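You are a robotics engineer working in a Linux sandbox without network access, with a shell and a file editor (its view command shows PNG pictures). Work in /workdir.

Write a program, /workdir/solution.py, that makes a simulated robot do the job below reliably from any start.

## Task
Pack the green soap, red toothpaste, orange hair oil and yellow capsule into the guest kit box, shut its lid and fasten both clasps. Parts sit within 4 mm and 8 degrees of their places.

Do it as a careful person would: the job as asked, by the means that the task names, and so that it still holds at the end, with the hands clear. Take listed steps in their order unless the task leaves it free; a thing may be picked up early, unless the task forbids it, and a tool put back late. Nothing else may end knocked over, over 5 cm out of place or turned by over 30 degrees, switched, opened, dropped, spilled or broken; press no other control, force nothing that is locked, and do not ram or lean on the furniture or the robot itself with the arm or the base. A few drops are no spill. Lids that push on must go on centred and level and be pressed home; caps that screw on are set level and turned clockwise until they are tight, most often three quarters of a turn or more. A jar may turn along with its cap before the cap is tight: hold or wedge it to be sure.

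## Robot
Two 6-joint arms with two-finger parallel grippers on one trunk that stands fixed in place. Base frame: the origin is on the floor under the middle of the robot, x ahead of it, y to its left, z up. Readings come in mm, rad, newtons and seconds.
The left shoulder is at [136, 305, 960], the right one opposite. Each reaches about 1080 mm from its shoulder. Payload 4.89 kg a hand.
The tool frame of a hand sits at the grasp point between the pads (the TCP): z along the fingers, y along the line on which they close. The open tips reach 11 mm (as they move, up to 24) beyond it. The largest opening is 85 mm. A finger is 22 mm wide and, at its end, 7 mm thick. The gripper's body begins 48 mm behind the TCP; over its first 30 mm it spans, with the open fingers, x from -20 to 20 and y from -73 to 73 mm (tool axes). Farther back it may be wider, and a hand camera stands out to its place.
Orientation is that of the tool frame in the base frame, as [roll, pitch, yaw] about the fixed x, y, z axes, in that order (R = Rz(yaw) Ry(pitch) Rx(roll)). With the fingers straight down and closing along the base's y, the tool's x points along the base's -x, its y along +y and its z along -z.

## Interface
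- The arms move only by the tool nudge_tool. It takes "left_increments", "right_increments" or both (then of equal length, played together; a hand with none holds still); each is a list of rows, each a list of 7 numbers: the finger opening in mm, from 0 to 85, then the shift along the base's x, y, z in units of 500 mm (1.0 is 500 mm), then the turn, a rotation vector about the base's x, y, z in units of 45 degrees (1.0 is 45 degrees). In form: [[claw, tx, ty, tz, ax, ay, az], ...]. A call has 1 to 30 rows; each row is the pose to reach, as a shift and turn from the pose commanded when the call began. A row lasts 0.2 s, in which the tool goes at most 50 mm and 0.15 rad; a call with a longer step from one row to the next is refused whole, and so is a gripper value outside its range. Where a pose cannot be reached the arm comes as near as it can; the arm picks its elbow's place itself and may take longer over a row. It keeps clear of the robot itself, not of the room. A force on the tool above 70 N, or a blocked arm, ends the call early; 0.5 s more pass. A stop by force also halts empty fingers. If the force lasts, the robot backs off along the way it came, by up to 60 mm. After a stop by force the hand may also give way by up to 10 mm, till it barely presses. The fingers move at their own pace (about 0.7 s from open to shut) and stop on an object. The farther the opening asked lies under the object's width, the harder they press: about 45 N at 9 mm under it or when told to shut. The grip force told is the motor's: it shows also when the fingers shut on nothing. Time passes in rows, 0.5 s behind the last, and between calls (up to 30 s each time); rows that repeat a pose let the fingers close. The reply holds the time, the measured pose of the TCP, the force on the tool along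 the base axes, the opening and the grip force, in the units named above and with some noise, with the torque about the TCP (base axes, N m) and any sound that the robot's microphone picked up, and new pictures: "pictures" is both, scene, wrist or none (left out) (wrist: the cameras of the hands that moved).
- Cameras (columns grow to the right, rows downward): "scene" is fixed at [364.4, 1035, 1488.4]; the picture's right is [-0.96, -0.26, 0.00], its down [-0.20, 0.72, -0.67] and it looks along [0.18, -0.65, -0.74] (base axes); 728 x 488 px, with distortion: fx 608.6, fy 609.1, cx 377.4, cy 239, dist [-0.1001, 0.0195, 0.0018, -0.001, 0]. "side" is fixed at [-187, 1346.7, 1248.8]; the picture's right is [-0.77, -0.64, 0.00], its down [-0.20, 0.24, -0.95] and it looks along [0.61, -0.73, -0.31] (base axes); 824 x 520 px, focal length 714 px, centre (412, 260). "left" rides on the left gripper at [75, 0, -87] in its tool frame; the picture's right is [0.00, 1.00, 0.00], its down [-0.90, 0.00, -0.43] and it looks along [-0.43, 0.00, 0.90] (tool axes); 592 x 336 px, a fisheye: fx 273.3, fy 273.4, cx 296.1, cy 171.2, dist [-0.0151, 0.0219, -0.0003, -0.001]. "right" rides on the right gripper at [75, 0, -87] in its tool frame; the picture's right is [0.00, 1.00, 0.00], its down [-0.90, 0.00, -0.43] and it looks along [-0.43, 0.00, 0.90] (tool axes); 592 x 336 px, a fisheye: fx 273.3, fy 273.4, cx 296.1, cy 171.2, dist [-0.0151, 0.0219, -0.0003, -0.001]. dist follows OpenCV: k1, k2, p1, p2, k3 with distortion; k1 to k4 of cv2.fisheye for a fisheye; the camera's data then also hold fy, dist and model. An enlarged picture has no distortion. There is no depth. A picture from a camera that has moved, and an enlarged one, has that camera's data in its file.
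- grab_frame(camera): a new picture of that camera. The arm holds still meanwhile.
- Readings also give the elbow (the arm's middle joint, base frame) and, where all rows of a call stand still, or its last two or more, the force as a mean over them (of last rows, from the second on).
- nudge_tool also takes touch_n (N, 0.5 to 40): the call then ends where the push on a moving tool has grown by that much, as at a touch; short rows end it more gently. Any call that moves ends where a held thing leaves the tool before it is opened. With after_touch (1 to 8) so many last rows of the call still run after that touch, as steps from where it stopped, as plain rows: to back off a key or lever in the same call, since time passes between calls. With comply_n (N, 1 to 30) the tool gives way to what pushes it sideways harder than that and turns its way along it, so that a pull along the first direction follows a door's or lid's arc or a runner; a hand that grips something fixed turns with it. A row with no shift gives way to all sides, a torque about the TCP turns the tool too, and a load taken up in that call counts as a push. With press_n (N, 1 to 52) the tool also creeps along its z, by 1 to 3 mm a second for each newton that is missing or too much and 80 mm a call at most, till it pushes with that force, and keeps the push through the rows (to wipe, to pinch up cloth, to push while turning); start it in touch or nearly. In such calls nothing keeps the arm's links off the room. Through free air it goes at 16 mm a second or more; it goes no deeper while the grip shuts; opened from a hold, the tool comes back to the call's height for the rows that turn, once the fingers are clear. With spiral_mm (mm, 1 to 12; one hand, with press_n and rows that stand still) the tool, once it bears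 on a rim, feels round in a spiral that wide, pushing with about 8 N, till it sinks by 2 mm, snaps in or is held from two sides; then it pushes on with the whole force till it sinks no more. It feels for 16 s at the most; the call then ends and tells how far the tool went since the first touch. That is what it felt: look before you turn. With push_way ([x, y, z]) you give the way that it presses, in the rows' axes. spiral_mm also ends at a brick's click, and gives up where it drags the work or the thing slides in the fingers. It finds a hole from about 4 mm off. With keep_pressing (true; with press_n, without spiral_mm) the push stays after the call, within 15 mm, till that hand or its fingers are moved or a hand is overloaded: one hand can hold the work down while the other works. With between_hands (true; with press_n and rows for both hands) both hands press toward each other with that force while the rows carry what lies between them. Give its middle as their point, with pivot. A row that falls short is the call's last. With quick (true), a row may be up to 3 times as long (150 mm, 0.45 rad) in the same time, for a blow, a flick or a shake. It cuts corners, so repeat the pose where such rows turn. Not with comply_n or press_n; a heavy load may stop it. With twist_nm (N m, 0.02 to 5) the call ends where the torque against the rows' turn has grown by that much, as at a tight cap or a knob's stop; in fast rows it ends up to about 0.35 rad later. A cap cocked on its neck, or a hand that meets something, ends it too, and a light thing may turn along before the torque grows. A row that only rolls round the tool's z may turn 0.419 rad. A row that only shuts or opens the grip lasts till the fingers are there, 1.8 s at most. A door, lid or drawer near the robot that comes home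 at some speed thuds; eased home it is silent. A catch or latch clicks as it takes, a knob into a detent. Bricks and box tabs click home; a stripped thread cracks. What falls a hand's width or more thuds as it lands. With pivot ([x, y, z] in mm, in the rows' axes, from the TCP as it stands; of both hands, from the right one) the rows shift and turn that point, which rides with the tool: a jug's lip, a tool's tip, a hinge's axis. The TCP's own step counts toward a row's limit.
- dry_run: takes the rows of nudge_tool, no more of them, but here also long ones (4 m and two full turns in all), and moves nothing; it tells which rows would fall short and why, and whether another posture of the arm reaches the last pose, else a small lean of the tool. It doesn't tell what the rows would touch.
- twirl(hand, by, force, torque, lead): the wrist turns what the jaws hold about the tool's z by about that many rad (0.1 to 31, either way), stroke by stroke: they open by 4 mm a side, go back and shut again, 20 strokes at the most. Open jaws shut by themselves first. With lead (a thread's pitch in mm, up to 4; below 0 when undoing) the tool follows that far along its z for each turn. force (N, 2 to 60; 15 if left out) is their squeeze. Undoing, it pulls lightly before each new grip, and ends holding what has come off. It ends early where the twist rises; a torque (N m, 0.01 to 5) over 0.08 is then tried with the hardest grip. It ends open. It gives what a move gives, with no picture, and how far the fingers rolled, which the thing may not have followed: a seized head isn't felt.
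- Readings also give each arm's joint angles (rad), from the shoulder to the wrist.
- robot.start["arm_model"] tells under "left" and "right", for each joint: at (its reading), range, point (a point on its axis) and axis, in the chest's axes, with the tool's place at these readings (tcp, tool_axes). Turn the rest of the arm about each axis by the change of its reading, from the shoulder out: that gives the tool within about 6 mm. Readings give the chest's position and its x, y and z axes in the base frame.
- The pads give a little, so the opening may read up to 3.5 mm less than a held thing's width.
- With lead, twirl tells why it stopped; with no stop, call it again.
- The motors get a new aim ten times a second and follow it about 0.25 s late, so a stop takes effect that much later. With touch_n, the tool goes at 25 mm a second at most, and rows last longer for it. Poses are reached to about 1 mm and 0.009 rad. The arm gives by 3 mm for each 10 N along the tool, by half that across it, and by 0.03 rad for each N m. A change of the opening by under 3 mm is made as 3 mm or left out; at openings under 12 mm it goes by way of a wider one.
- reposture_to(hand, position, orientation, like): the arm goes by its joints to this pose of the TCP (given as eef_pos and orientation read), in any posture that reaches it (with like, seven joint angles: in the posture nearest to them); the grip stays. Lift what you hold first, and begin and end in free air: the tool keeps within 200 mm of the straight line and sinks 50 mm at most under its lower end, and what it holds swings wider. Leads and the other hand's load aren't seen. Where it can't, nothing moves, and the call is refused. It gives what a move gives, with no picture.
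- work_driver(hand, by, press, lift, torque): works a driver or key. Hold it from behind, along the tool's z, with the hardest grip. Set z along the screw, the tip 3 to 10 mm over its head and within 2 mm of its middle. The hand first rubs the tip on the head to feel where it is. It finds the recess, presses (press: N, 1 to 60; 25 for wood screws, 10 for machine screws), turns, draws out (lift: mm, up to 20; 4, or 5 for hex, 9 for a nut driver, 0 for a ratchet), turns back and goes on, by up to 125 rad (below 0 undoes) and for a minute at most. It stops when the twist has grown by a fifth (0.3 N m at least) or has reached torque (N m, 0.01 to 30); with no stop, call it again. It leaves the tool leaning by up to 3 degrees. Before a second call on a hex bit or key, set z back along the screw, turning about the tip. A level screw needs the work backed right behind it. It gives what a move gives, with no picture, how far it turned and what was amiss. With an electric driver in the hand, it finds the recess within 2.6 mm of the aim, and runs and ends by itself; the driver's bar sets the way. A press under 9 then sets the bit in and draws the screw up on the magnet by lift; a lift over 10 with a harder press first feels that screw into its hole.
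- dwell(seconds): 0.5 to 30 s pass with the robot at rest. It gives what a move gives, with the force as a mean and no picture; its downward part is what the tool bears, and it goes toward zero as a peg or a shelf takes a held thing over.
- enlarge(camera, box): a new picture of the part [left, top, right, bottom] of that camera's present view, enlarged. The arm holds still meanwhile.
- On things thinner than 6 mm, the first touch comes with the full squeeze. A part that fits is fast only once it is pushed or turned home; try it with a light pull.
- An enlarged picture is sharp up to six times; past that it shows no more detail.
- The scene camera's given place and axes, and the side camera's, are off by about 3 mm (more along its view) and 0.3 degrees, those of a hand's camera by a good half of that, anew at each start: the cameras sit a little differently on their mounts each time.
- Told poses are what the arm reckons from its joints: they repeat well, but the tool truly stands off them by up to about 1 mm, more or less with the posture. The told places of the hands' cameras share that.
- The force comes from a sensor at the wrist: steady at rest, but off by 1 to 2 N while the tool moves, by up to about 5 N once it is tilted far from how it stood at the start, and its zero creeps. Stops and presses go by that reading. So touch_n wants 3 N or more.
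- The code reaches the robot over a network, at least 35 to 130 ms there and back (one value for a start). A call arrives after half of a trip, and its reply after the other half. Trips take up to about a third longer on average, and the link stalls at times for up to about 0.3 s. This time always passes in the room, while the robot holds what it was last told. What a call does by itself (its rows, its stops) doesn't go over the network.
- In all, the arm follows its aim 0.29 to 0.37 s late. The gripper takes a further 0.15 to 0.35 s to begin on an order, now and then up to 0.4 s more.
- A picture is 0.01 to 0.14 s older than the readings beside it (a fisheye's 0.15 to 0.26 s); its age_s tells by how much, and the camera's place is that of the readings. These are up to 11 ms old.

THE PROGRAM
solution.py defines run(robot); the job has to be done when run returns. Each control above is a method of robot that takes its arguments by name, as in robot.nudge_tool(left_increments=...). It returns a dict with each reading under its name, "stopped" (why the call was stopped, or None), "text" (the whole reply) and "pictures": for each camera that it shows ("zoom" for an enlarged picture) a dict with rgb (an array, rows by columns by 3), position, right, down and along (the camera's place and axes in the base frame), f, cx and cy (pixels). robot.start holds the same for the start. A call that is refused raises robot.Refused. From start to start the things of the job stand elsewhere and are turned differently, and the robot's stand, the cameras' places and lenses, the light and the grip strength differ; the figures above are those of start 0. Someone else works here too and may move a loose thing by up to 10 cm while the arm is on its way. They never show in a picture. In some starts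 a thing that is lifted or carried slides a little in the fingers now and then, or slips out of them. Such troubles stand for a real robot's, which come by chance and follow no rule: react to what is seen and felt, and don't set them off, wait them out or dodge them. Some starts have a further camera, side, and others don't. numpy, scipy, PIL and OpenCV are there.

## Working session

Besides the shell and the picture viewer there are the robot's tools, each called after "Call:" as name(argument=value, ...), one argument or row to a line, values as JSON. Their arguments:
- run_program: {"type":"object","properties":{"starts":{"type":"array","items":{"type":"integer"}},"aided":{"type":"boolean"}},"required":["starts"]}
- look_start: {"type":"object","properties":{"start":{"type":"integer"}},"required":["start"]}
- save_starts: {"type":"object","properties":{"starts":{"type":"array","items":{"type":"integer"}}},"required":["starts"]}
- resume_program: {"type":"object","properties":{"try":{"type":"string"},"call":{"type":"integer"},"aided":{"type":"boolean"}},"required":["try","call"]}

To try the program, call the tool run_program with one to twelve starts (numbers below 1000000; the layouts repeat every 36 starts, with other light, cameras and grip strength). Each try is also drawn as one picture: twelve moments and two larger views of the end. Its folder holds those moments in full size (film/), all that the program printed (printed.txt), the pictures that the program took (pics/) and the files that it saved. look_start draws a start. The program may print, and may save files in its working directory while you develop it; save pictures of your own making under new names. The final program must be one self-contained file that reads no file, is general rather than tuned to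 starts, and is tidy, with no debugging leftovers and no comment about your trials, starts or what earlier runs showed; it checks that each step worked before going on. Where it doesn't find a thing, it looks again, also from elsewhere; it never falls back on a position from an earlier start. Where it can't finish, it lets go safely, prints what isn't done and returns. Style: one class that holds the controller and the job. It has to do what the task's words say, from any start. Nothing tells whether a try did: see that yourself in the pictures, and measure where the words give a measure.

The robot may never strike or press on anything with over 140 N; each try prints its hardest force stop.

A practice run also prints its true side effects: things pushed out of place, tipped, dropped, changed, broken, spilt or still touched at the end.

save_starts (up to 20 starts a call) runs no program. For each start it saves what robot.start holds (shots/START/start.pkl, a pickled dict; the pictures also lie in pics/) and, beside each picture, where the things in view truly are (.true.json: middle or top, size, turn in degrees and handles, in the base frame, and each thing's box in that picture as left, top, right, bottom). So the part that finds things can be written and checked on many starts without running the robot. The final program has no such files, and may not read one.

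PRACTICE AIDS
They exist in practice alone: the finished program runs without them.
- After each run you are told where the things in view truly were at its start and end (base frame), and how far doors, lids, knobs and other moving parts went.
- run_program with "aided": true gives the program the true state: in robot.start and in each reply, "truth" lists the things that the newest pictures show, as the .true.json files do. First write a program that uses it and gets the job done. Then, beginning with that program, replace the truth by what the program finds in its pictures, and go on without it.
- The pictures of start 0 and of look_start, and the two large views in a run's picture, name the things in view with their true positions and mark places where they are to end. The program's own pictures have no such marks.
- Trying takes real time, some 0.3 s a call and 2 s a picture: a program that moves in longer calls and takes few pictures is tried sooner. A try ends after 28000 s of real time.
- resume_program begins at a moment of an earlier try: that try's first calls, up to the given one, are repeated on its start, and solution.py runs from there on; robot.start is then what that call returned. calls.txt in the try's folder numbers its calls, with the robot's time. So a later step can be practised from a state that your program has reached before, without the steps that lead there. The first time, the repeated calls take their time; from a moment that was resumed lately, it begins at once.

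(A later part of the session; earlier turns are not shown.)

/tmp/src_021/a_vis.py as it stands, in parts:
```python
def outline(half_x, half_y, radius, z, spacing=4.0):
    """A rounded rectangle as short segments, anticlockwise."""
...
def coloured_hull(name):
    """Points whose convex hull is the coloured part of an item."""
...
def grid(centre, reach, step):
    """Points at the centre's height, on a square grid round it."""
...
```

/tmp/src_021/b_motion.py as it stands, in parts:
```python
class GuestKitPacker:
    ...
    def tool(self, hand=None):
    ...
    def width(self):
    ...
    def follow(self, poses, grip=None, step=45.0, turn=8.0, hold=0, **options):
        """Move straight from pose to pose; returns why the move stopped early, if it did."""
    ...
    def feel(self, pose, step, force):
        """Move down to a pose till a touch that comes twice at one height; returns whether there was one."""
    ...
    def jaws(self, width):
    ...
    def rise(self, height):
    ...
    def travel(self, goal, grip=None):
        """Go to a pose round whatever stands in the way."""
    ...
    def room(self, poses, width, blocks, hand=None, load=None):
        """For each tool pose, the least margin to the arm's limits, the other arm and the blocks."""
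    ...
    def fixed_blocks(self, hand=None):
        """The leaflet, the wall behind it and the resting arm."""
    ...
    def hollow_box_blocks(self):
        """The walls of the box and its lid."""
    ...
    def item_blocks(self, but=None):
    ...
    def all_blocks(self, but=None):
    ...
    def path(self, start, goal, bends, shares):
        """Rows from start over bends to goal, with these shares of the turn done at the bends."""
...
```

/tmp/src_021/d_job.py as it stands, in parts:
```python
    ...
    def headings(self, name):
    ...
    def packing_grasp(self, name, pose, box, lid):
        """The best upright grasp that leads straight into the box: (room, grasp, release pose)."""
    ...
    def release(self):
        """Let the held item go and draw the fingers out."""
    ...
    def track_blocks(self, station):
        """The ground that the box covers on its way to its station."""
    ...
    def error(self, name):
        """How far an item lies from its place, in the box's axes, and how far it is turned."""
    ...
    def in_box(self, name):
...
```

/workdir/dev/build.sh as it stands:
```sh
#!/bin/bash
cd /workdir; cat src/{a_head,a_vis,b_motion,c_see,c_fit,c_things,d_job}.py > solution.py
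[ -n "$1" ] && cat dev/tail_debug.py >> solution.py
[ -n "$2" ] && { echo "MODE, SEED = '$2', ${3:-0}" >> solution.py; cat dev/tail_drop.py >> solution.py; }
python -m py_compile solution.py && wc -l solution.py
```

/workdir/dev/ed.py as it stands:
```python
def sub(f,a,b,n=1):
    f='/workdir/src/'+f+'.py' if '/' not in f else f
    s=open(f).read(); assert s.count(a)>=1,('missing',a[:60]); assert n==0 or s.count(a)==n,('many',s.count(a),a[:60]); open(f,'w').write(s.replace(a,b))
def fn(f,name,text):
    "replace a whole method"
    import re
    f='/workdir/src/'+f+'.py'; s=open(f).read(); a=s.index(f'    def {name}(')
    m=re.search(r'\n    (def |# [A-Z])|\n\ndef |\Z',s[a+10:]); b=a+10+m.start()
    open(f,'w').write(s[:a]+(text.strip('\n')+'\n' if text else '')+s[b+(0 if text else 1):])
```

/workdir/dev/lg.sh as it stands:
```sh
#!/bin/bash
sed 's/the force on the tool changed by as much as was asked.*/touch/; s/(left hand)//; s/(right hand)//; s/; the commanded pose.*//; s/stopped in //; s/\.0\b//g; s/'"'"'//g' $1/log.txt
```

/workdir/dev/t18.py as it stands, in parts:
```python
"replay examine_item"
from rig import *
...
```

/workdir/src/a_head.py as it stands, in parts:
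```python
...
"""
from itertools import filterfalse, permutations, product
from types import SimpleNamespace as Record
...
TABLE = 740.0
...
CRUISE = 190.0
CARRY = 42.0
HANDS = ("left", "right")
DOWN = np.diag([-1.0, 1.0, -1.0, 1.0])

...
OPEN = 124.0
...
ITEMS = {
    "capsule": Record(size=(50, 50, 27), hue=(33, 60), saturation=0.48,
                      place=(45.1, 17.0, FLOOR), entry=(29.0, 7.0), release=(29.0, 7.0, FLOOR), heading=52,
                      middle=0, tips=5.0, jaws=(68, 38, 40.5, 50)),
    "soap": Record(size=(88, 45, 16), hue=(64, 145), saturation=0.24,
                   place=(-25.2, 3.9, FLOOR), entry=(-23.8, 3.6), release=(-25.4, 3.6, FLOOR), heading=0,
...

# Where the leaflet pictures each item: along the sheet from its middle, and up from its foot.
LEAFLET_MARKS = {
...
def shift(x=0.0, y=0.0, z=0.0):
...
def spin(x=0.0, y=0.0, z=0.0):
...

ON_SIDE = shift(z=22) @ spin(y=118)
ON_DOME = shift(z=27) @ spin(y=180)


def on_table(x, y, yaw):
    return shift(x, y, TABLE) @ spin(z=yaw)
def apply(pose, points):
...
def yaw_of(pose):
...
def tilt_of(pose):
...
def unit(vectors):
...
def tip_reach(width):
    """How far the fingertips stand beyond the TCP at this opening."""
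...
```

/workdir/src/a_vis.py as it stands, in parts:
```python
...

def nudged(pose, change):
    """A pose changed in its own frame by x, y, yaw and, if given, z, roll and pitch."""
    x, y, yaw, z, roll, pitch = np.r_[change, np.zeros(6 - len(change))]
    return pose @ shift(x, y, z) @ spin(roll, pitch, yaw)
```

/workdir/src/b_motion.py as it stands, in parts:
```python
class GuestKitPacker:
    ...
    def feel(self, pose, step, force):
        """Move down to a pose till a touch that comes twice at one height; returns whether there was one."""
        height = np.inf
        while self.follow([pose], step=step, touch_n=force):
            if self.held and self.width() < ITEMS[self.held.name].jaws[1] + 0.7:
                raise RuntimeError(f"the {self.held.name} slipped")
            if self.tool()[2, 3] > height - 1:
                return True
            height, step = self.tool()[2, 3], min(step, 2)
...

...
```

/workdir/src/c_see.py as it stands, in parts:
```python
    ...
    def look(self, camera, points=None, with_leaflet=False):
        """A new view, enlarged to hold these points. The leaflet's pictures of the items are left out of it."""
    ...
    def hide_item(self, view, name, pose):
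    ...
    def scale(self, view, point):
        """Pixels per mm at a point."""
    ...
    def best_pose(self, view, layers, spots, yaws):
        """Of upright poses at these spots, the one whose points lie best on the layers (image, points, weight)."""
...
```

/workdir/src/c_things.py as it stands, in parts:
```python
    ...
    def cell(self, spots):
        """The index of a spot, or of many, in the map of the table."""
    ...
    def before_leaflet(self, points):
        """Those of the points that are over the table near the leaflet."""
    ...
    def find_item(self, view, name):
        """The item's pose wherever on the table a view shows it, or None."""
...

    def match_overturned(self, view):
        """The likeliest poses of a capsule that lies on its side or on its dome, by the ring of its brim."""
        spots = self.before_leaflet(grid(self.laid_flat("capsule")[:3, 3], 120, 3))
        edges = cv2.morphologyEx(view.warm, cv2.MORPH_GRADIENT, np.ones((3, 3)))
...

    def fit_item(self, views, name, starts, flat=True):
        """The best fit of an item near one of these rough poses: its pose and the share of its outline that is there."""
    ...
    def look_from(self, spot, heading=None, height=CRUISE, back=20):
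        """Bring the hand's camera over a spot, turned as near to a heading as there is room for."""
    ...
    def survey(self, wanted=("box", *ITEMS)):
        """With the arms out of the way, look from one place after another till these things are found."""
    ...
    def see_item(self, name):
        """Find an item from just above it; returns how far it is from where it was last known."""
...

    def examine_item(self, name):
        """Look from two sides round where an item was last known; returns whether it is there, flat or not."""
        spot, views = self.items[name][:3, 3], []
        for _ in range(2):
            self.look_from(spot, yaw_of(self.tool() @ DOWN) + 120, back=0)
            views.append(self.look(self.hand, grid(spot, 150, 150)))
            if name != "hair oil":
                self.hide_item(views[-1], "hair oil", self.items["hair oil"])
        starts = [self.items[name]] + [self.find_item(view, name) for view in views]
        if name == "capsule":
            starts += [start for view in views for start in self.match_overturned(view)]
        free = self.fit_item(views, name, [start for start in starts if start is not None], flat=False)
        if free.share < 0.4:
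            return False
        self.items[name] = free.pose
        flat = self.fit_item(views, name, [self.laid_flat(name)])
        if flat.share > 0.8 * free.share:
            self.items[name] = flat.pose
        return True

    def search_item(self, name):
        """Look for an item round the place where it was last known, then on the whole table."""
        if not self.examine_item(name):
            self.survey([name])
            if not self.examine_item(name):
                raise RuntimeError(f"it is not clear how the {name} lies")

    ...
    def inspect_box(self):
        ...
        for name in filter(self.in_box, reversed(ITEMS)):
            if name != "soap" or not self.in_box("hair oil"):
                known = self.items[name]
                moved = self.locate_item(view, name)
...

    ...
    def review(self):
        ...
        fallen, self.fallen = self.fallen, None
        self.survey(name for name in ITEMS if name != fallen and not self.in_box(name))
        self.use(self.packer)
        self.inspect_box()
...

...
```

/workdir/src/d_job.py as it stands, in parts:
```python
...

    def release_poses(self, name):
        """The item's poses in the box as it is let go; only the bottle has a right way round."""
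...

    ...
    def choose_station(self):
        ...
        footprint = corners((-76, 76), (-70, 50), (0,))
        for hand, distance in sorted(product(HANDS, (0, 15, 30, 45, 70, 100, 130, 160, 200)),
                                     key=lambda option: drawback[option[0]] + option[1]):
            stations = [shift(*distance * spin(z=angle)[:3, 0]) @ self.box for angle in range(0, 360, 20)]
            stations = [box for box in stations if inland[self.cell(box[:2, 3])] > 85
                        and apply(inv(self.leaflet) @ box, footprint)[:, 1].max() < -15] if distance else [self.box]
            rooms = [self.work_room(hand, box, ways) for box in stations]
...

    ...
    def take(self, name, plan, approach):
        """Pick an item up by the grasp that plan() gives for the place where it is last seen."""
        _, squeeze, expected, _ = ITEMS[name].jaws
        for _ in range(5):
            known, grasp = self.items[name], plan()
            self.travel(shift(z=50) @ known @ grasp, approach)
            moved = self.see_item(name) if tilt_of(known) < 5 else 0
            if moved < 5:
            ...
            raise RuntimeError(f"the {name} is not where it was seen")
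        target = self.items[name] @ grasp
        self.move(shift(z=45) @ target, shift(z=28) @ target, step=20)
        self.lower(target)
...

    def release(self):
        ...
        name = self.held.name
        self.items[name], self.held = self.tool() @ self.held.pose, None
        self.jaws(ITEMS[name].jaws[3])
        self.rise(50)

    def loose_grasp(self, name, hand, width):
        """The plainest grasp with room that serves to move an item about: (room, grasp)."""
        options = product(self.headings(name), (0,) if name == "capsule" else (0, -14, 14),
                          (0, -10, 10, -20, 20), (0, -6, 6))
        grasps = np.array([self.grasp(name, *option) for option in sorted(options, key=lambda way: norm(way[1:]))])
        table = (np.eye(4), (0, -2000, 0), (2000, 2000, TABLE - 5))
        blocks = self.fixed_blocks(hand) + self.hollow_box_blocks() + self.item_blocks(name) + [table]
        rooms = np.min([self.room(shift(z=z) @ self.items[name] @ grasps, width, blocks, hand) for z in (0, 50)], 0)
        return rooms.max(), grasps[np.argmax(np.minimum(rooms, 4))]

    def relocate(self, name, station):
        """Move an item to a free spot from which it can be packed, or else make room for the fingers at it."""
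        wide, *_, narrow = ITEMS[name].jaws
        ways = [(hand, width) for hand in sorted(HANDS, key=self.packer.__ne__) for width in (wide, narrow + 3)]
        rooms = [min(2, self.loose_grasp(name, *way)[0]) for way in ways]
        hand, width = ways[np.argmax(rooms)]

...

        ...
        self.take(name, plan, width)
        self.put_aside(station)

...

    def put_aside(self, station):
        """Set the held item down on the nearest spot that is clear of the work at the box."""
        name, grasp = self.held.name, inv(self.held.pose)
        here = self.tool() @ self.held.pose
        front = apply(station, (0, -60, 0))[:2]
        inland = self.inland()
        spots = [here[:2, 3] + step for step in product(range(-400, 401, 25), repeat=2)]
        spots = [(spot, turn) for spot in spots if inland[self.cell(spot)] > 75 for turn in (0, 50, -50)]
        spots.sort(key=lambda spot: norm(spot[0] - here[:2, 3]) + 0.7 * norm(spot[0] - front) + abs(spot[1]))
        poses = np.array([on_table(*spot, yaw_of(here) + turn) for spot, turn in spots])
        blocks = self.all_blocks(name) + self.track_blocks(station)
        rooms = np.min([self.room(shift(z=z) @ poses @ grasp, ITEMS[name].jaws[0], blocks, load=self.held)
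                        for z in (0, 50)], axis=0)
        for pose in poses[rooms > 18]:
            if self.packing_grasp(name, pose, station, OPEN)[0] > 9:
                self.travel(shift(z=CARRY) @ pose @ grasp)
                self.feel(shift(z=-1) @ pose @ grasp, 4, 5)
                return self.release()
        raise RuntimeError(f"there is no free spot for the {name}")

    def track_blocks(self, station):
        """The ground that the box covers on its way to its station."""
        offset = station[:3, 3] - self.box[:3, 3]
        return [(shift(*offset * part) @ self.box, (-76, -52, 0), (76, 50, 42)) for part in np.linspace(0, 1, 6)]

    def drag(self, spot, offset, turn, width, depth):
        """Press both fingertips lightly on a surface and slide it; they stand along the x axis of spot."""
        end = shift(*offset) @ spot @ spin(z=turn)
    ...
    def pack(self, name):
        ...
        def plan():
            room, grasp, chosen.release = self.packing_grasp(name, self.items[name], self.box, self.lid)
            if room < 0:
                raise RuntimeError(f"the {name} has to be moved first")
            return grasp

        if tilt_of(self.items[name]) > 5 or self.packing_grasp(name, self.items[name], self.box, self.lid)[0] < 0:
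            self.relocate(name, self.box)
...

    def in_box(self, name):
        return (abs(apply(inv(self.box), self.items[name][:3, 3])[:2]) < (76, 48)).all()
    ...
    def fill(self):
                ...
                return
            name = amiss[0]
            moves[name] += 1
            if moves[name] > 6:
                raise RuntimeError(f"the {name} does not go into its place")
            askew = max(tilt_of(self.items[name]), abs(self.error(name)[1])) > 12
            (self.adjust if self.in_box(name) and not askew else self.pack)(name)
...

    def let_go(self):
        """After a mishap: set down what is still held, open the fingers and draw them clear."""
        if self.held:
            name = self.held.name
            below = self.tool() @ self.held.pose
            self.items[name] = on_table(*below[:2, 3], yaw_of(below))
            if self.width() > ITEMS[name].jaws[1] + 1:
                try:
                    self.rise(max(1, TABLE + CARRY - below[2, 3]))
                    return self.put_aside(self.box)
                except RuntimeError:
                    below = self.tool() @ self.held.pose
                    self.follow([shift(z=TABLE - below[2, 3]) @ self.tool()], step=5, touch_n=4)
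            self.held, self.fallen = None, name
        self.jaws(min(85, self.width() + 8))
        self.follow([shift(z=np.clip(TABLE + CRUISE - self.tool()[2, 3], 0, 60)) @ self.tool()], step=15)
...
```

View /workdir/dev/a.png

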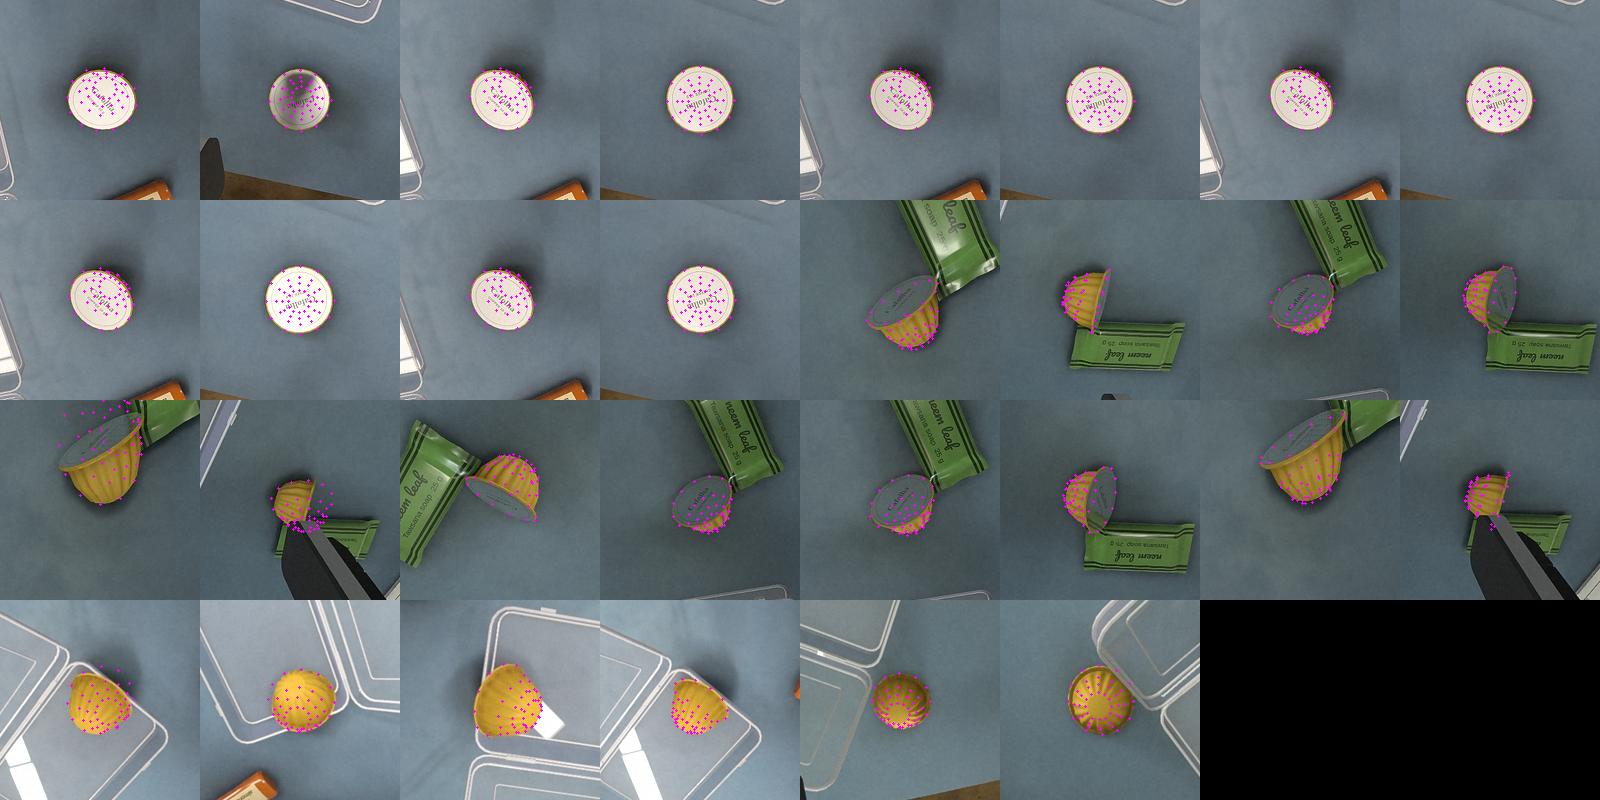

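```bash
cd /workdir; cat > /tmp/e.py <<'EOF'
import sys; sys.path.insert(0,'dev')
from ed import *
sub('a_head','''ON_SIDE = shift(z=22) @ spin(y=118)
ON_DOME = shift(z=27) @ spin(y=180)


''','')
sub('a_vis','''def nudged(''','''def tumbled(yaw, tilt):
    """The pose of the capsule when it is tipped about its middle, which is at the origin."""
    return spin(z=yaw) @ spin(y=tilt) @ shift(z=-ITEMS["capsule"].size[2] / 2)


def nudged(''')
fn('c_things','match_overturned','''
    def match_overturned(self, view, tilt):
        """The likeliest pose of a capsule that has tipped over by this much, by the ring of its brim."""
        spots = self.before_leaflet(grid(apply(self.laid_flat("capsule"), (0, 0, 15)), 120, 3))
        if not len(spots):
            return None
        edges = cv2.morphologyEx(view.warm, cv2.MORPH_GRADIENT, np.ones((3, 3)))
        image = cv2.GaussianBlur(np.minimum(edges, 0.6), (0, 0), 1.5 * self.scale(view, spots.mean(0)))
        brim = apply(tumbled(0, tilt), outline(24, 24, 24, 0, 6)[:, 0])
        return self.best_pose(view, [(image, brim, 1)], spots, range(0, 360, 15))[0] @ tumbled(0, tilt)
''')
fn('c_things','laid_flat','''
    def middle(self, name):
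        return apply(self.items[name], (0, 0, ITEMS[name].size[2] / 2))

    def laid_flat(self, name):
        """The pose that an item has if it lies flat where it was last known."""
        height = ITEMS[name].place[2] * self.in_box(name)
        return shift(z=height) @ on_table(*self.middle(name)[:2], yaw_of(self.items[name]))
''')
fn('c_things','examine_item','''
    def examine_item(self, name):
        """Look from two sides round where an item was last known; returns whether it is there, flat or not."""
        known, views = self.items[name], []
        for _ in range(2):
            self.look_from(known[:3, 3], yaw_of(self.tool() @ DOWN) + 120, back=0)
            views.append(self.look(self.hand, grid(known[:3, 3], 150, 150)))
            if name != "hair oil":
                self.hide_item(views[-1], "hair oil", self.items["hair oil"])
        starts = [known] + [self.find_item(view, name) for view in views]
        if name == "capsule":
            starts += [self.match_overturned(view, tilt) for view in views for tilt in (118, 165)]
        self.items[name] = self.fit_item(views, name, [pose for pose in starts if pose is not None], flat=False).pose
        starts = [self.items[name]]
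        if name == "capsule":
            starts += [shift(*self.middle(name)) @ tumbled(*way) for way in product(range(0, 360, 45), (45, 118))]
        free = self.fit_item(views, name, starts, flat=False)
        self.items[name] = free.pose
        flat = self.fit_item(views, name, [self.laid_flat(name)])
        hull = coloured_hull(name)
        if flat.share > 0.85 * free.share or abs(apply(flat.pose, hull) - apply(free.pose, hull)).max() < 4.5:
            self.items[name] = flat.pose
        if free.share < 0.4:
            self.items[name] = known
        return free.share >= 0.4
''')
EOF
python /tmp/e.py; cd dev; python t18.py '021*' 'capsule soap toothpaste hair oil' 9 | sed 's/021_start//'
```

```text
140#20 capsule True [0.77, 0.77, 0.07] tilt 156 [-0.3 -0.3 -0.9] E [-0.3  0.2  1.5] 155 3.7
140#26 capsule True [0.83, 0.82, 0.12] tilt 161 [-0.2 -0.3 -0.9] E [0.3 0.5 2. ] 155 3.4
140#34 capsule True [0.76, 0.77, 0.11] tilt 161 [-0.2 -0.3 -0.9] E [0.5 0.3 0.5] 155 3.4
140#40 capsule True [0.73, 0.77, 0.12] tilt 159 [-0.2 -0.3 -0.9] E [0.1 0.  1.2] 155 3.6
140#48 capsule True [0.8, 0.8, 0.12] tilt 161 [-0.2 -0.3 -0.9] E [0.4 0.1 0.9] 155 3.6
140#54 capsule True [0.74, 0.79, 0.11] tilt 160 [-0.2 -0.3 -0.9] E [0.4 0.5 2.2] 155 4.3
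140#62 capsule True [0.77, 0.79, 0.12] tilt 159 [-0.2 -0.3 -0.9] E [-0.1 -0.   1.2] 155 3.7
140#68 capsule True [0.76, 0.77, 0.11] tilt 161 [-0.2 -0.3 -0.9] E [0.7 0.2 1. ] 155 3.5
140#76 capsule True [0.79, 0.8, 0.11] tilt 161 [-0.2 -0.3 -0.9] E [0.5 0.1 0.5] 155 3.6
141#17 capsule True [0.3, 0.54, 0.11] tilt 112 [-0.7  0.6 -0.4] E [-0.4  0.4  0.2] 118 4.0
141#20 capsule True [0.49, 0.51, 0.15] tilt 120 [-0.7  0.5 -0.5] E [-0.5  0.1  2.1] 118 4.0
141#29 capsule True [0.6, 0.6, 0.13] tilt 115 [-0.7  0.6 -0.4] E [0.4 0.5 0.2] 118 3.7
141#31 capsule False [0.36, 0.39, 0.0] tilt 16 [-0.3 -0.1  1. ] E [ 4.8 -8.9  8.4] 118 3.7
141#34 capsule True [0.49, 0.52, 0.14] tilt 121 [-0.7  0.5 -0.5] E [-0.1 -0.1  0.3] 118 3.4
141#43 capsule True [0.56, 0.58, 0.15] tilt 114 [-0.7  0.6 -0.4] E [ 0.3  0.4 -0.5] 118 3.3
141#45 capsule True [0.31, 0.49, 0.18] tilt 120 [-0.7  0.5 -0.5] E [-0.5 -0.2  2.8] 118 3.4
141#48 capsule True [0.45, 0.55, 0.17] tilt 120 [-0.7  0.5 -0.5] E [-0.1  0.3  1.6] 118 3.5
141#56 capsule True [0.54, 0.57, 0.08] tilt 145 [-0.4 -0.4 -0.8] E [ -0.2 -12.2  -8.9] 118 3.3
142#16 capsule True [0.65, 0.99, 0.22] tilt 48 [0.1 0.7 0.7] E [-0.8  0.5 -2.6] 45 3.8
142#18 capsule True [0.99, 1.0, 0.23] tilt 49 [0.1 0.7 0.7] E [-0.4  0.9 -2.6] 45 3.9
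142#29 soap True [0.82, 0.82, 0.83] tilt 0 [0. 0. 1.] E [-0.8  0.2 -0.5] 0 0.8
142#31 soap True [0.78, 0.77, 0.74] tilt 0 [0. 0. 1.] E [-0.6 -0.2 -0.5] 0 0.8
142#38 toothpaste True [1.0, 1.0, 0.8] tilt 0 [0. 0. 1.] E [-0.8 -0.1  0.5] 0 0.8
142#45 toothpaste True [1.0, 0.99, 0.7] tilt 12 [-0.2  0.   1. ] E [1.5 0.6 0.5] 0 0.4
142#47 hair oil True [0.83, 0.84, 0.71] tilt 0 [0. 0. 1.] E [-0.4  0.8 -3. ] 0 1.4
142#50 hair oil True [0.91, 0.89, 0.76] tilt 0 [0. 0. 1.] E [-0.7  0.9 -3. ] 0 1.2
142#52 toothpaste False [0.0, 0.0, 0.67] tilt 12 [-0.2  0.   1. ] E [-2.5  0.6  0.6] 0 0.3
143#18 capsule True [0.91, 0.89, 0.8] tilt 0 [0. 0. 1.] E [ 0.1 -0.2  0.5] 0 3.1
143#31 soap True [0.66, 0.66, 0.63] tilt 0 [0. 0. 1.] E [-0.8 -0.3  0. ] 0 0.7
143#33 soap True [0.76, 0.76, 0.77] tilt 0 [0. 0. 1.] E [-0.2  0.   0. ] 0 0.6
143#49 toothpaste True [0.79, 0.79, 0.63] tilt 0 [0. 0. 1.] E [-0.4 -0.4  0. ] 0 0.7
143#51 toothpaste True [0.78, 0.76, 0.77] tilt 0 [0. 0. 1.] E [-0.8 -0.2  0. ] 0 0.6
143#57 hair oil True [0.8, 0.83, 0.8] tilt 0 [0. 0. 1.] E [-0.4  0.1  0. ] 0 1.1
143#59 hair oil True [0.84, 0.84, 0.78] tilt 0 [0. 0. 1.] E [ 0.5 -0.1  0. ] 0 0.9
143#62 hair oil True [0.9, 0.9, 0.89] tilt 0 [0. 0. 1.] E [-0.9  0.4  0. ] 0 1.3
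```

```bash
cd /workdir; cat > /tmp/e.py <<'EOF'
import sys; sys.path.insert(0,'dev')
from ed import *
sub('c_things','''        hull = coloured_hull(name)
        if flat.share > 0.85 * free.share or abs(apply(flat.pose, hull) - apply(free.pose, hull)).max() < 4.5:
            self.items[name] = flat.pose
        if free.share < 0.4:
            self.items[name] = known
        return free.share >= 0.4
''','''        if max(flat.share, free.share) < 0.4:
            self.items[name] = known
            return False
        if flat.share > 0.85 * free.share or abs(apply(flat.pose - free.pose, coloured_hull(name))).max() < 4.5:
            self.items[name] = flat.pose
        return True
''')
sub('c_things','''            if name != "soap" or not self.in_box("hair oil"):
''','''            under_bottle = (abs(apply(inv(self.items["hair oil"]), self.middle(name))[:2]) < (50, 18)).all()
            if name == "hair oil" or not under_bottle:
''')
sub('c_things','''        self.survey(name for name in ITEMS if name != fallen and not self.in_box(name))
''','''        self.survey(name for name in filterfalse(self.in_box, ITEMS) if name != fallen and not self.tilted(name))
''')
sub('a_head','''# Where the leaflet pictures''','''BRIM_JAWS = (72, 46, 49.5, 64)

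# Where the leaflet pictures''')
sub('a_head','}\n\nBRIM_JAWS','}\nBRIM_JAWS')
sub('d_job','''    def release_poses(self''','''    def brim_grasp(self, heading, pitch):
        """The tool's pose in the frame of an overturned capsule."""
        return spin(z=heading) @ shift(z=1) @ spin(y=pitch) @ DOWN @ shift(z=9 - tip_reach(BRIM_JAWS[2]))

    def openings(self, name):
        return BRIM_JAWS if self.tilted(name, 70) else ITEMS[name].jaws

    def release_poses(self''')
sub('d_job','''    def in_box(self''','''    def tilted(self, name, angle=5):
        return tilt_of(self.items[name]) > angle

    def in_box(self''')
sub('d_job','_, squeeze, expected, _ = ITEMS[name].jaws','_, squeeze, expected, _ = self.openings(name)')
sub('d_job','moved = self.see_item(name) if tilt_of(known) < 5 else 0','moved = 0 if self.tilted(name) else self.see_item(name)')
sub('d_job','''        self.items[name], self.held = self.tool() @ self.held.pose, None
        self.jaws(ITEMS[name].jaws[3])
''','''        opening = self.openings(name)[3]
        self.items[name], self.held = self.tool() @ self.held.pose, None
        self.jaws(opening)
''')
fn('d_job','loose_grasp','''
    def loose_grasp(self, name, hand, width):
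        """The plainest grasp with room that serves to move an item about: (room, grasp)."""
        options = product(self.headings(name), (0,) if name == "capsule" else (0, -14, 14),
                          (0, -10, 10, -20, 20), (0, -6, 6))
        grasps = [self.grasp(name, *option) for option in sorted(options, key=lambda way: norm(way[1:]))]
        if self.tilted(name, 70):
            grasps = [self.brim_grasp(heading, pitch * side)
                      for pitch, heading, side in product(range(70, 181, 10), range(0, 360, 15), (1, -1))]
        poses = self.items[name] @ np.array(grasps)
        table = (np.eye(4), (0, -2000, 0), (2000, 2000, TABLE - 5))
        blocks = self.fixed_blocks(hand) + self.hollow_box_blocks() + self.item_blocks(name) + [table]
        rooms = np.min([self.room(shift(z=z) @ poses, width, blocks, hand) for z in (0, 50)]
                       + [[LEAN - tilt_of(pose @ DOWN) for pose in poses]], axis=0)
        return rooms.max(), grasps[np.argmax(np.minimum(rooms, 4))]
''')
sub('a_head','CARRY = 42.0\n','CARRY = 42.0\nLEAN = 48.0\n')
sub('d_job','wide, *_, narrow = ITEMS[name].jaws','wide, *_, narrow = self.openings(name)')
fn('d_job','put_aside','''
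    def put_aside(self, station):
        """Set the held item down, as upright as the hand can, on the nearest spot clear of the work at the box."""
        name, grasp = self.held.name, inv(self.held.pose)
        here = self.tool() @ self.held.pose
        tipped = spin(*unit(np.cross(grasp[:3, 2], (0, 0, -1))) * max(0, tilt_of(grasp @ DOWN) - LEAN))
        tipped = shift(z=max(0, -apply(tipped, coloured_hull(name))[:, 2].min())) @ tipped
        heading = yaw_of(self.tool() @ DOWN) - yaw_of(tipped @ grasp @ DOWN)
        front = apply(station, (0, -60, 0))[:2]
        inland = self.inland()
        spots = [here[:2, 3] + step for step in product(range(-400, 401, 25), repeat=2)]
        spots = [(spot, turn) for spot in spots if inland[self.cell(spot)] > 75 for turn in (0, 50, -50)]
        spots.sort(key=lambda spot: norm(spot[0] - here[:2, 3]) + 0.7 * norm(spot[0] - front) + abs(spot[1]))
        poses = np.array([on_table(*spot, heading + turn) for spot, turn in spots])
        blocks = self.all_blocks(name) + self.track_blocks(station)
        rooms = np.min([self.room(shift(z=z) @ poses @ tipped @ grasp, ITEMS[name].jaws[0], blocks, load=self.held)
                        for z in (0, 50)], axis=0)
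        for pose in poses[rooms > 18]:
            if self.packing_grasp(name, pose, station, OPEN)[0] > 9:
                self.travel(shift(z=CARRY) @ pose @ tipped @ grasp)
                self.feel(shift(z=-1) @ pose @ tipped @ grasp, 4, 5)
                self.release()
                if self.tilted(name):
                    self.search_item(name)
                return
        raise RuntimeError(f"there is no free spot for the {name}")
''')
sub('d_job','if tilt_of(self.items[name]) > 5 or self.packing_grasp','if self.tilted(name) or self.packing_grasp')
sub('d_job','''            if room < 0:
                raise RuntimeError(f"the {name} has to be moved first")''','''            if room < 0 or self.tilted(name):
                raise RuntimeError(f"the {name} has to be moved first")''')
sub('d_job','''            name = amiss[0]
''','''            name = list(ITEMS)[last] if list(ITEMS)[last] in amiss else amiss[0]
''')
sub('d_job','askew = max(tilt_of(self.items[name]), abs(self.error(name)[1])) > 12','askew = self.tilted(name, 15) or abs(self.error(name)[1]) > 12')
sub('d_job','''        _, squeeze, expected, _ = self.openings(name)
        for _ in range(5):''','''        for _ in range(5):''')
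sub('d_job','''        target = self.items[name] @ grasp
''','''        _, squeeze, expected, _ = self.openings(name)
        target = self.items[name] @ grasp
''')
fn('d_job','let_go','''
    def let_go(self):
        """After a mishap: set down what is still held, open the fingers and draw them clear."""
        if self.held and self.width() > self.grip[self.hand] + 1:
            with suppress(RuntimeError):
                self.rise(max(1, TABLE + CARRY - (self.tool() @ self.held.pose)[2, 3]))
                return self.put_aside(self.box)
        if self.held:
            name, below = self.held.name, self.tool() @ self.held.pose
            if self.width() > self.grip[self.hand] + 1:
                self.follow([shift(z=TABLE - below[2, 3]) @ self.tool()], step=5, touch_n=4)
            self.items[name], self.held, self.fallen = on_table(*below[:2, 3], yaw_of(below)), None, name
        self.jaws(min(85, self.width() + 8))
        self.follow([shift(z=np.clip(TABLE + CRUISE - self.tool()[2, 3], 0, 60)) @ self.tool()], step=15)
''')
sub('b_motion','self.width() < ITEMS[self.held.name].jaws[1] + 0.7','self.width() < self.grip[self.hand] + 0.7')
sub('a_head','from itertools','from contextlib import suppress\nfrom itertools')
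sub('d_job','''        for hand, distance in sorted(product(HANDS, (0, 15, 30, 45, 70, 100, 130, 160, 200)),
                                     key=lambda option: drawback[option[0]] + option[1]):
            stations = [shift(*distance * spin(z=angle)[:3, 0])''','''        for hand, away in sorted(product(HANDS, (0, 15, 30, 45, 70, 100, 130, 160, 200)),
                                 key=lambda option: drawback[option[0]] + option[1]):
            stations = [shift(*away * spin(z=angle)[:3, 0])''')
sub('d_job','if distance else','if away else',0)
EOF
python /tmp/e.py; dev/build.sh debug drop
```

```text
1666 solution.py
```

Call:
run_program(
  starts=[140,141,142],
  aided=true,
)

```text
start 140: the program ran to its end; ended at 713 s after 313 calls; force stops 0; side effects: none; picture: runs/022_start140/film.png
truly, at the start (base frame, mm): guest kit box middle [698.0, -40.0, 756.0], turned 42.0 degrees; red toothpaste carton middle [773.0, 172.0, 749.0], turned -113.0 degrees; green wrapped soap middle [799.0, 67.0, 748.0], turned -172.0 degrees; yellow coffee capsule middle [596.0, -157.0, 753.0], turned -14.0 degrees; orange hair oil bottle middle [513.0, 6.0, 748.0], turned 60.0 degrees; leaflet middle [846.0, -152.0, 873.0], turned -129.0 degrees; guest box lid middle [697.0, -39.0, 780.0], turned to -0.0 degrees (shut 0.0, open 170.0)
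truly, at the end (base frame, mm): guest kit box middle [770.0, 33.0, 756.0], turned 123.0 degrees; red toothpaste carton middle [773.0, 172.0, 749.0], turned -113.0 degrees; green wrapped soap middle [778.0, 57.0, 758.0], turned -57.0 degrees; yellow coffee capsule middle [729.0, 60.0, 757.0], turned 160.0 degrees; orange hair oil bottle middle [589.0, -169.0, 748.0], turned 59.0 degrees
truly, parts that move: guest box lid turns from 0 (shut) to 170 (open) degrees: -0 at the start, -0 to 170 on the way, 170 at the end; right clasp turns from 0 (shut) to 95 (open) degrees: 95 at the start, 38.4 to 95 on the way, 38.4 at the end; left clasp turns from 0 (shut) to 95 (open) degrees: 95 at the start, 93.5 to 95 on the way, 93.6 at the end
fill: the held thing left the tool
fill: the held thing left the tool
fill: the soap has to be moved first
fill: the fingers did not get the soap
fill: the fingers did not get the soap
fill: the fingers did not get the soap
fill: the fingers did not get the soap
fill: the fingers did not get the soap
fill: the hand met something on its way down
fill: the hand met something on its way down
Stopped: fill failed 10 times.
Not done: packing the soap, packing the toothpaste, packing the hair oil, shutting the lid, fastening the clasps.

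start 141: the program ran to its end; ended at 759 s after 333 calls; force stops 0; side effects: none; picture: runs/022_start141/film.png
truly, at the start (base frame, mm): guest kit box middle [777.0, 360.0, 756.0], turned 40.0 degrees; red toothpaste carton middle [622.0, 188.0, 749.0], turned -142.0 degrees; green wrapped soap middle [866.0, 192.0, 748.0], turned 147.0 degrees; yellow coffee capsule middle [765.0, 179.0, 753.0], turned 157.0 degrees; orange hair oil bottle middle [483.0, 13.0, 748.0], turned 79.0 degrees; guest box lid middle [776.0, 361.0, 780.0], turned to -0.0 degrees (shut 0.0, open 170.0); left clasp middle [782.0, 289.0, 780.0], turned to 95.0 degrees (shut 0.0, open 95.0); right clasp middle [846.0, 344.0, 780.0], turned to 95.0 degrees (shut 0.0, open 95.0); leaflet middle [887.0, -55.0, 873.0], turned -138.0 degrees
truly, at the end (base frame, mm): guest kit box middle [766.0, 229.0, 790.0], turned 53.0 degrees; red toothpaste carton middle [618.0, 178.0, 749.0], turned -145.0 degrees; green wrapped soap middle [866.0, 192.0, 748.0], turned 147.0 degrees; yellow coffee capsule middle [721.0, 207.0, 766.0], turned -138.0 degrees; orange hair oil bottle middle [483.0, 13.0, 748.0], turned 79.0 degrees
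truly, parts that move: guest box lid turns from 0 (shut) to 170 (open) degrees: -0 at the start, -0 to 170 on the way, 110.9 at the end; left clasp turns from 0 (shut) to 95 (open) degrees: 95 at the start, 93.4 to 95 on the way, 93.5 at the end; right clasp turns from 0 (shut) to 95 (open) degrees: 95 at the start, 39.6 to 95 on the way, 40 at the end
fill: the held thing left the tool
fill: the fingers did not get the capsule
fill: the fingers did not get the capsule
fill: the fingers did not get the capsule
fill: the box was not found
fill: the box was not found
fill: the box was not found
fill: the box was not found
fill: the box was not found
fill: the box was not found
Stopped: fill failed 10 times.
Not done: packing the capsule, packing the soap, packing the toothpaste, packing the hair oil, shutting the lid, fastening the clasps.

start 142: the program ran to its end; ended at 969 s after 409 calls; force stops 0; side effects: none; picture: runs/022_start142/film.png
truly, at the start (base frame, mm): guest kit box middle [669.0, 155.0, 756.0], turned -99.0 degrees; red toothpaste carton middle [907.0, 247.0, 749.0], turned -4.0 degrees; green wrapped soap middle [845.0, 403.0, 748.0], turned -81.0 degrees; yellow coffee capsule middle [638.0, -29.0, 753.0], turned 32.0 degrees; orange hair oil bottle middle [557.0, 34.0, 748.0], turned -173.0 degrees; guest box lid middle [671.0, 155.0, 780.0], turned to -0.0 degrees (shut 0.0, open 170.0); leaflet middle [904.0, -50.0, 873.0], turned -134.0 degrees
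truly, at the end (base frame, mm): guest kit box middle [666.0, 152.0, 756.0], turned -99.0 degrees; red toothpaste carton middle [638.0, 165.0, 753.0], turned -99.0 degrees; green wrapped soap middle [674.0, 177.0, 752.0], turned -98.0 degrees; yellow coffee capsule middle [678.0, 105.0, 757.0], turned 173.0 degrees; orange hair oil bottle middle [640.0, 157.0, 771.0], turned -97.0 degrees
truly, parts that move: guest box lid turns from 0 (shut) to 170 (open) degrees: -0 at the start, -0 to 128.3 on the way, 128.3 at the end; right clasp turns from 0 (shut) to 95 (open) degrees: 95 at the start, 40.4 to 95 on the way, 40.4 at the end; left clasp turns from 0 (shut) to 95 (open) degrees: 95 at the start, 93.8 to 95 on the way, 93.9 at the end
fill: the held thing left the tool
fill: the hand met something on its way down
fill: the hand met something on its way down
fill: the hand met something on its way down
fill: the hand met something on its way down
fill: the hand met something on its way down
fill: the hand fell short
fill: the held thing left the tool
fill: the held thing left the tool
fill: the held thing left the tool
Stopped: fill failed 10 times.
Not done: packing the hair oil, shutting the lid, fastening the clasps.
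```

```bash
cd /workdir; cat > dev/br.sh <<'EOF'
#!/bin/bash
# brief log from the first pack on: br.sh RUN first last
/workdir/dev/lg.sh /workdir/runs/$1 | sed -n '/^pack /,$p' | grep -vE '^(let_go|review|survey [lr]|search_item|relocate|put_aside|slide_item)|survey leaflet' | awk '/ examine /{ if ($0 !~ / T /) {p=$0; next} else {sub(/.*examine /,""); f=$1; sub(/.* T /,""); print p, "flat", f, "T", $0; next} } {print}' | sed 's/  */ /g; s/\[ /[/g' | cut -c1-170 | sed -n "${2:-1},${3:-50}p"
EOF
chmod +x dev/br.sh; dev/br.sh 022_start140 1 42; echo; dev/br.sh 022_start141 1 32; echo; dev/br.sh 022_start142 1 24
```

```text
pack capsule l t 108
DROP capsule [-75. -81.3 42. ] -6
 !! travel the held thing left the tool # 16
 #18 box [673.1 -17.5] 42 lid 122.5 (E[0.3 0.2 0. ] lid 123.3)
 #20 examine 1 [-67.9 -81.7 12.3] -7 tilt 5 flat 1 T [-66.2 -82.3 13. ] -26 0
pack capsule l t 155
 #23 box [673.4 -17.5] 42 lid 122.5 (E[0.5 0. -0. ] lid 123.3) c[-15.2 -10.5 0. 0. ](T[-15.1 -10.6 0.5] tilt 0)
adjust capsule l t 184
 #25 box [673.1 -17.3] 42 lid 121.5 (E[0.5 0.4 0.1] lid 123.3) c[0. 0.5 0. 0. ](T[0.6 0.9 0.5] tilt 0)
pack soap l t 198
DROP soap [22.6 -3.4 42.2] -9
 !! travel the held thing left the tool # 26
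 #30 examine 0.77 [17.2 -19.7 16.8] -1 tilt 18 flat 0.42 T [17.7 -20.1 18. ] 179 21
 #30 box [673.4 -17.1] 42 lid 123 (E[0.2 1. -0.6] lid 123.9) s[42.5 -21.1 5.8 -1.1](T[42.8 -23.2 -1.5] tilt 21)
 #32 examine 0.84 [17.8 -20.4 17.2] -1 tilt 26 flat 0.43 T [17.7 -20.1 18. ] 179 21
pack soap l t 254
 #33 box [668.3 -9.4] 41 lid 126 (E[0.5 0.2 -0.3] lid 128)
pack soap l t 282
 #34 see_item FALSE
 #36 examine 0.72 [15.4 -19.8 15.2] 0 tilt 19 flat 0.48 T [17.2 -20.9 18. ] -180 20
 !! take the soap has to be moved first # 36
 #40 examine 0.88 [16.7 -20.7 16.6] 0 tilt 21 flat 0.58 T [17.2 -21.2 18. ] -180 20
 #40 box [668.1 -9.2] 41 lid 127 (E[0.5 0.5 -0.3] lid 128) s[42. -21.8 5.6 -0.2](T[42.9 -24.7 -1.5] tilt 20)
pack soap l t 326
 !! take the fingers did not get the soap # 40
 #44 examine 0.82 [16. -20.6 16.6] 0 tilt 19 flat 0.63 T [16.6 -21.2 18. ] -180 20
 #44 box [666.7 -6.4] 40 lid 128 (E[0.1 0.6 -0.1] lid 129.3) s[41.3 -22. 5.5 -0.1](T[41.8 -24.5 -1.5] tilt 20)
pack soap l t 372
 !! take the fingers did not get the soap # 44
 #48 examine 0.89 [16. -20.6 16.5] 0 tilt 21 flat 0.62 T [16.6 -21.2 18. ] 180 20
 #48 box [664.7 -4.4] 40 lid 129 (E[0. 0.5 0.1] lid 130.1) s[41.3 -21.7 5.5 -0.1](T[41.8 -24.5 -1.5] tilt 20)
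pack soap l t 418
 !! take the fingers did not get the soap # 48
 #52 examine 0.89 [15.9 -20.5 16.5] 0 tilt 20 flat 0.61 T [16. -20.8 18. ] -179 20
 #52 box [663.4 -2. ] 39 lid 130.5 (E[0.8 0.4 -0.6] lid 131.8) s[41.1 -21.7 5.5 -0. ](T[41.8 -24.5 -1.5] tilt 20)
pack soap l t 464
 !! take the fingers did not get the soap # 52
 #56 examine 0.89 [15.5 -20.7 16.2] 0 tilt 20 flat 0.63 T [16.5 -21.3 18. ] -180 20
 #56 box [661.8 0.3] 39 lid 132 (E[-0.1 0.2 -0.3] lid 133.6) s[40.8 -21.8 5.2 0. ](T[41.5 -25. -1.5] tilt 20)
pack soap l t 510
 !! take the fingers did not get the soap # 56
 #58 box [660.6 2.4] 38 lid 134.5 (E[-0.2 0.5 0. ] lid 136.5) s[42.1 -25.1 0. 0.4](T[41. -24.1 -1.5] tilt 20)

pack capsule l t 68
DROP capsule [-22.8 -39.3 42. ] 25
 !! travel the held thing left the tool # 13
 #17 examine 0.71 [-37.2 11.9 19.1] 134 tilt 154 flat 0 T [-36.6 13.5 18. ] -150 155
 #17 box [775.5 360.6] 41 lid 123.5 (E[-0.7 -0.1 -0.3] lid 124.5) c[-83.7 0.6 27.7 0. ](T[-82.3 -3.4 -10.5] tilt 155)
 #19 examine 0.64 [-37. 17.8 21. ] 139 tilt 168 flat 0.1 T [-36.6 13.5 18. ] -150 155
pack capsule l t 131
 !! take the fingers did not get the capsule # 19
 #23 examine 0.72 [-42.2 13.5 19.2] 136 tilt 157 flat 0 T [-41.7 14.1 18. ] -145 155
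 #23 box [783.2 366.7] 40 lid 124 (E[-1. 0.2 -0.5] lid 125.4) c[-89.2 1.4 28.1 0. ](T[-87.7 -2.4 -10.5] tilt 155)
pack capsule l t 180
 !! take the fingers did not get the capsule # 23
 #27 examine 0.67 [-44.8 11.9 17.3] 137 tilt 159 flat 0.11 T [-43.4 13.1 18. ] -146 155
 #27 box [783.6 374.2] 43 lid 125 (E[-0.2 0.3 0.3] lid 126.3) c[-90.9 -0.3 26.4 0. ](T[-88.8 -3.8 -10.5] tilt 155)
pack capsule l t 226
 !! take the fingers did not get the capsule # 27
 #31 examine 0.68 [-45.8 10.7 17.7] 54 tilt 155 flat 0 T [-44.4 12.2 18. ] -144 155
 #31 box [785.6 376.7] 43 lid 125.5 (E[0.1 0.7 -0.5] lid 126.8) c[-91.5 -0.7 26.5 0. ](T[-89.2 -3.7 -10.5] tilt 155)
pack capsule l t 272
 303.8 err [-0.4 -0.2 -23.3] F [-1. -1.2 0.4] w 52 row 7 : touch
 305.2 err [-0.1 -0. -22.3] F [-1.1 -0.5 1.5] w 52 row 4 : touch
 306.5 err [0. -0. -22.] F [-1.8 -0.9 0.9] w 52 row 3 : touch
 #33 examine 0.99 [-163.9 -79. 24.9] -6 tilt 22 flat 0.36 T [-163.6 -78.6 26. ] 179 21
 #34 locate_box FALSE
 #35 locate_box FALSE
survey [box] l t 332
 #39 locate_box FALSE
 #40 locate_box FALSE
survey [box] l t 357
 #44 locate_box FALSE
 #45 locate_box FALSE
survey [box] l t 382

pack capsule l t 65
DROP capsule [51.2 5. 42. ] 58
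 !! travel the held thing left the tool # 12
 #16 examine 0.54 [24.9 22.9 21.5] -36 tilt 119 flat 0.17 T [25.2 22.9 20. ] 37 118
 #16 box [672.1 155.4] -99 lid 124 (E[-0.5 -0.5 0.4] lid 125.1) c[-10.3 -0.5 24.5 0. ](T[-20.6 5.6 -20.5] tilt 118)
 #18 examine 0.59 [24.4 22.9 20.1] -36 tilt 119 flat 0.16 T [25.2 22.9 20. ] 37 118
pack capsule l t 122
make_room capsule l t 122
adjust capsule l t 122
 #22 examine 0.55 [37.4 19.2 21. ] 6 tilt 119 flat 0.12 T [38.7 19.9 20. ] 41 118
 #22 box [671.1 153.2] -99 lid 124 (E[-0.5 0.5 0.4] lid 125.3) c[2.8 -3.2 24.1 0. ](T[-7.1 3.7 -20.5] tilt 118)
pack capsule l t 156
 169.2 err [-0.7 -0.7 -4.7] F [-4.5 0. 4.6] w 75.1 row 6 : touch
 170.4 err [-0.5 -0.5 -4.6] F [-4.5 -0.4 5.1] w 75.1 row 2 : touch
 171.8 err [-0.6 -0.3 -4.9] F [-4.8 -0.5 4.8] w 75.1 row 3 : touch
 !! take the hand met something on its way down # 22
 173.5 err [-0.2 0.7 -3.6] F [-4.2 0.3 13.5] w 80.4
 175 err [0.6 -0.7 4.3] F [-3.9 -0.4 0.2] w 83.2
 #26 examine 0.55 [38.1 19.9 20.7] 5 tilt 120 flat 0.17 T [39.1 20.8 20. ] 41 118
 #26 box [669.6 153.5] -98 lid 124 (E[-1.5 -1.1 0.4] lid 125.4) c[3.4 -2.4 24. 0. ](T[-7.7 2.9 -20.5] tilt 118)
pack capsule l t 198
 211.7 err [-0.3 0.2 -4.5] F [-4.6 -1. 4.8] w 75.1 row 6 : touch
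 212.9 err [-0.2 0.2 -4.1] F [-3.2 0.4 4.6] w 75.6 row 2 : touch
 214.3 err [-0.2 0.4 -3.7] F [-4.6 -0.3 5. ] w 75.6 row 3 : touch
```

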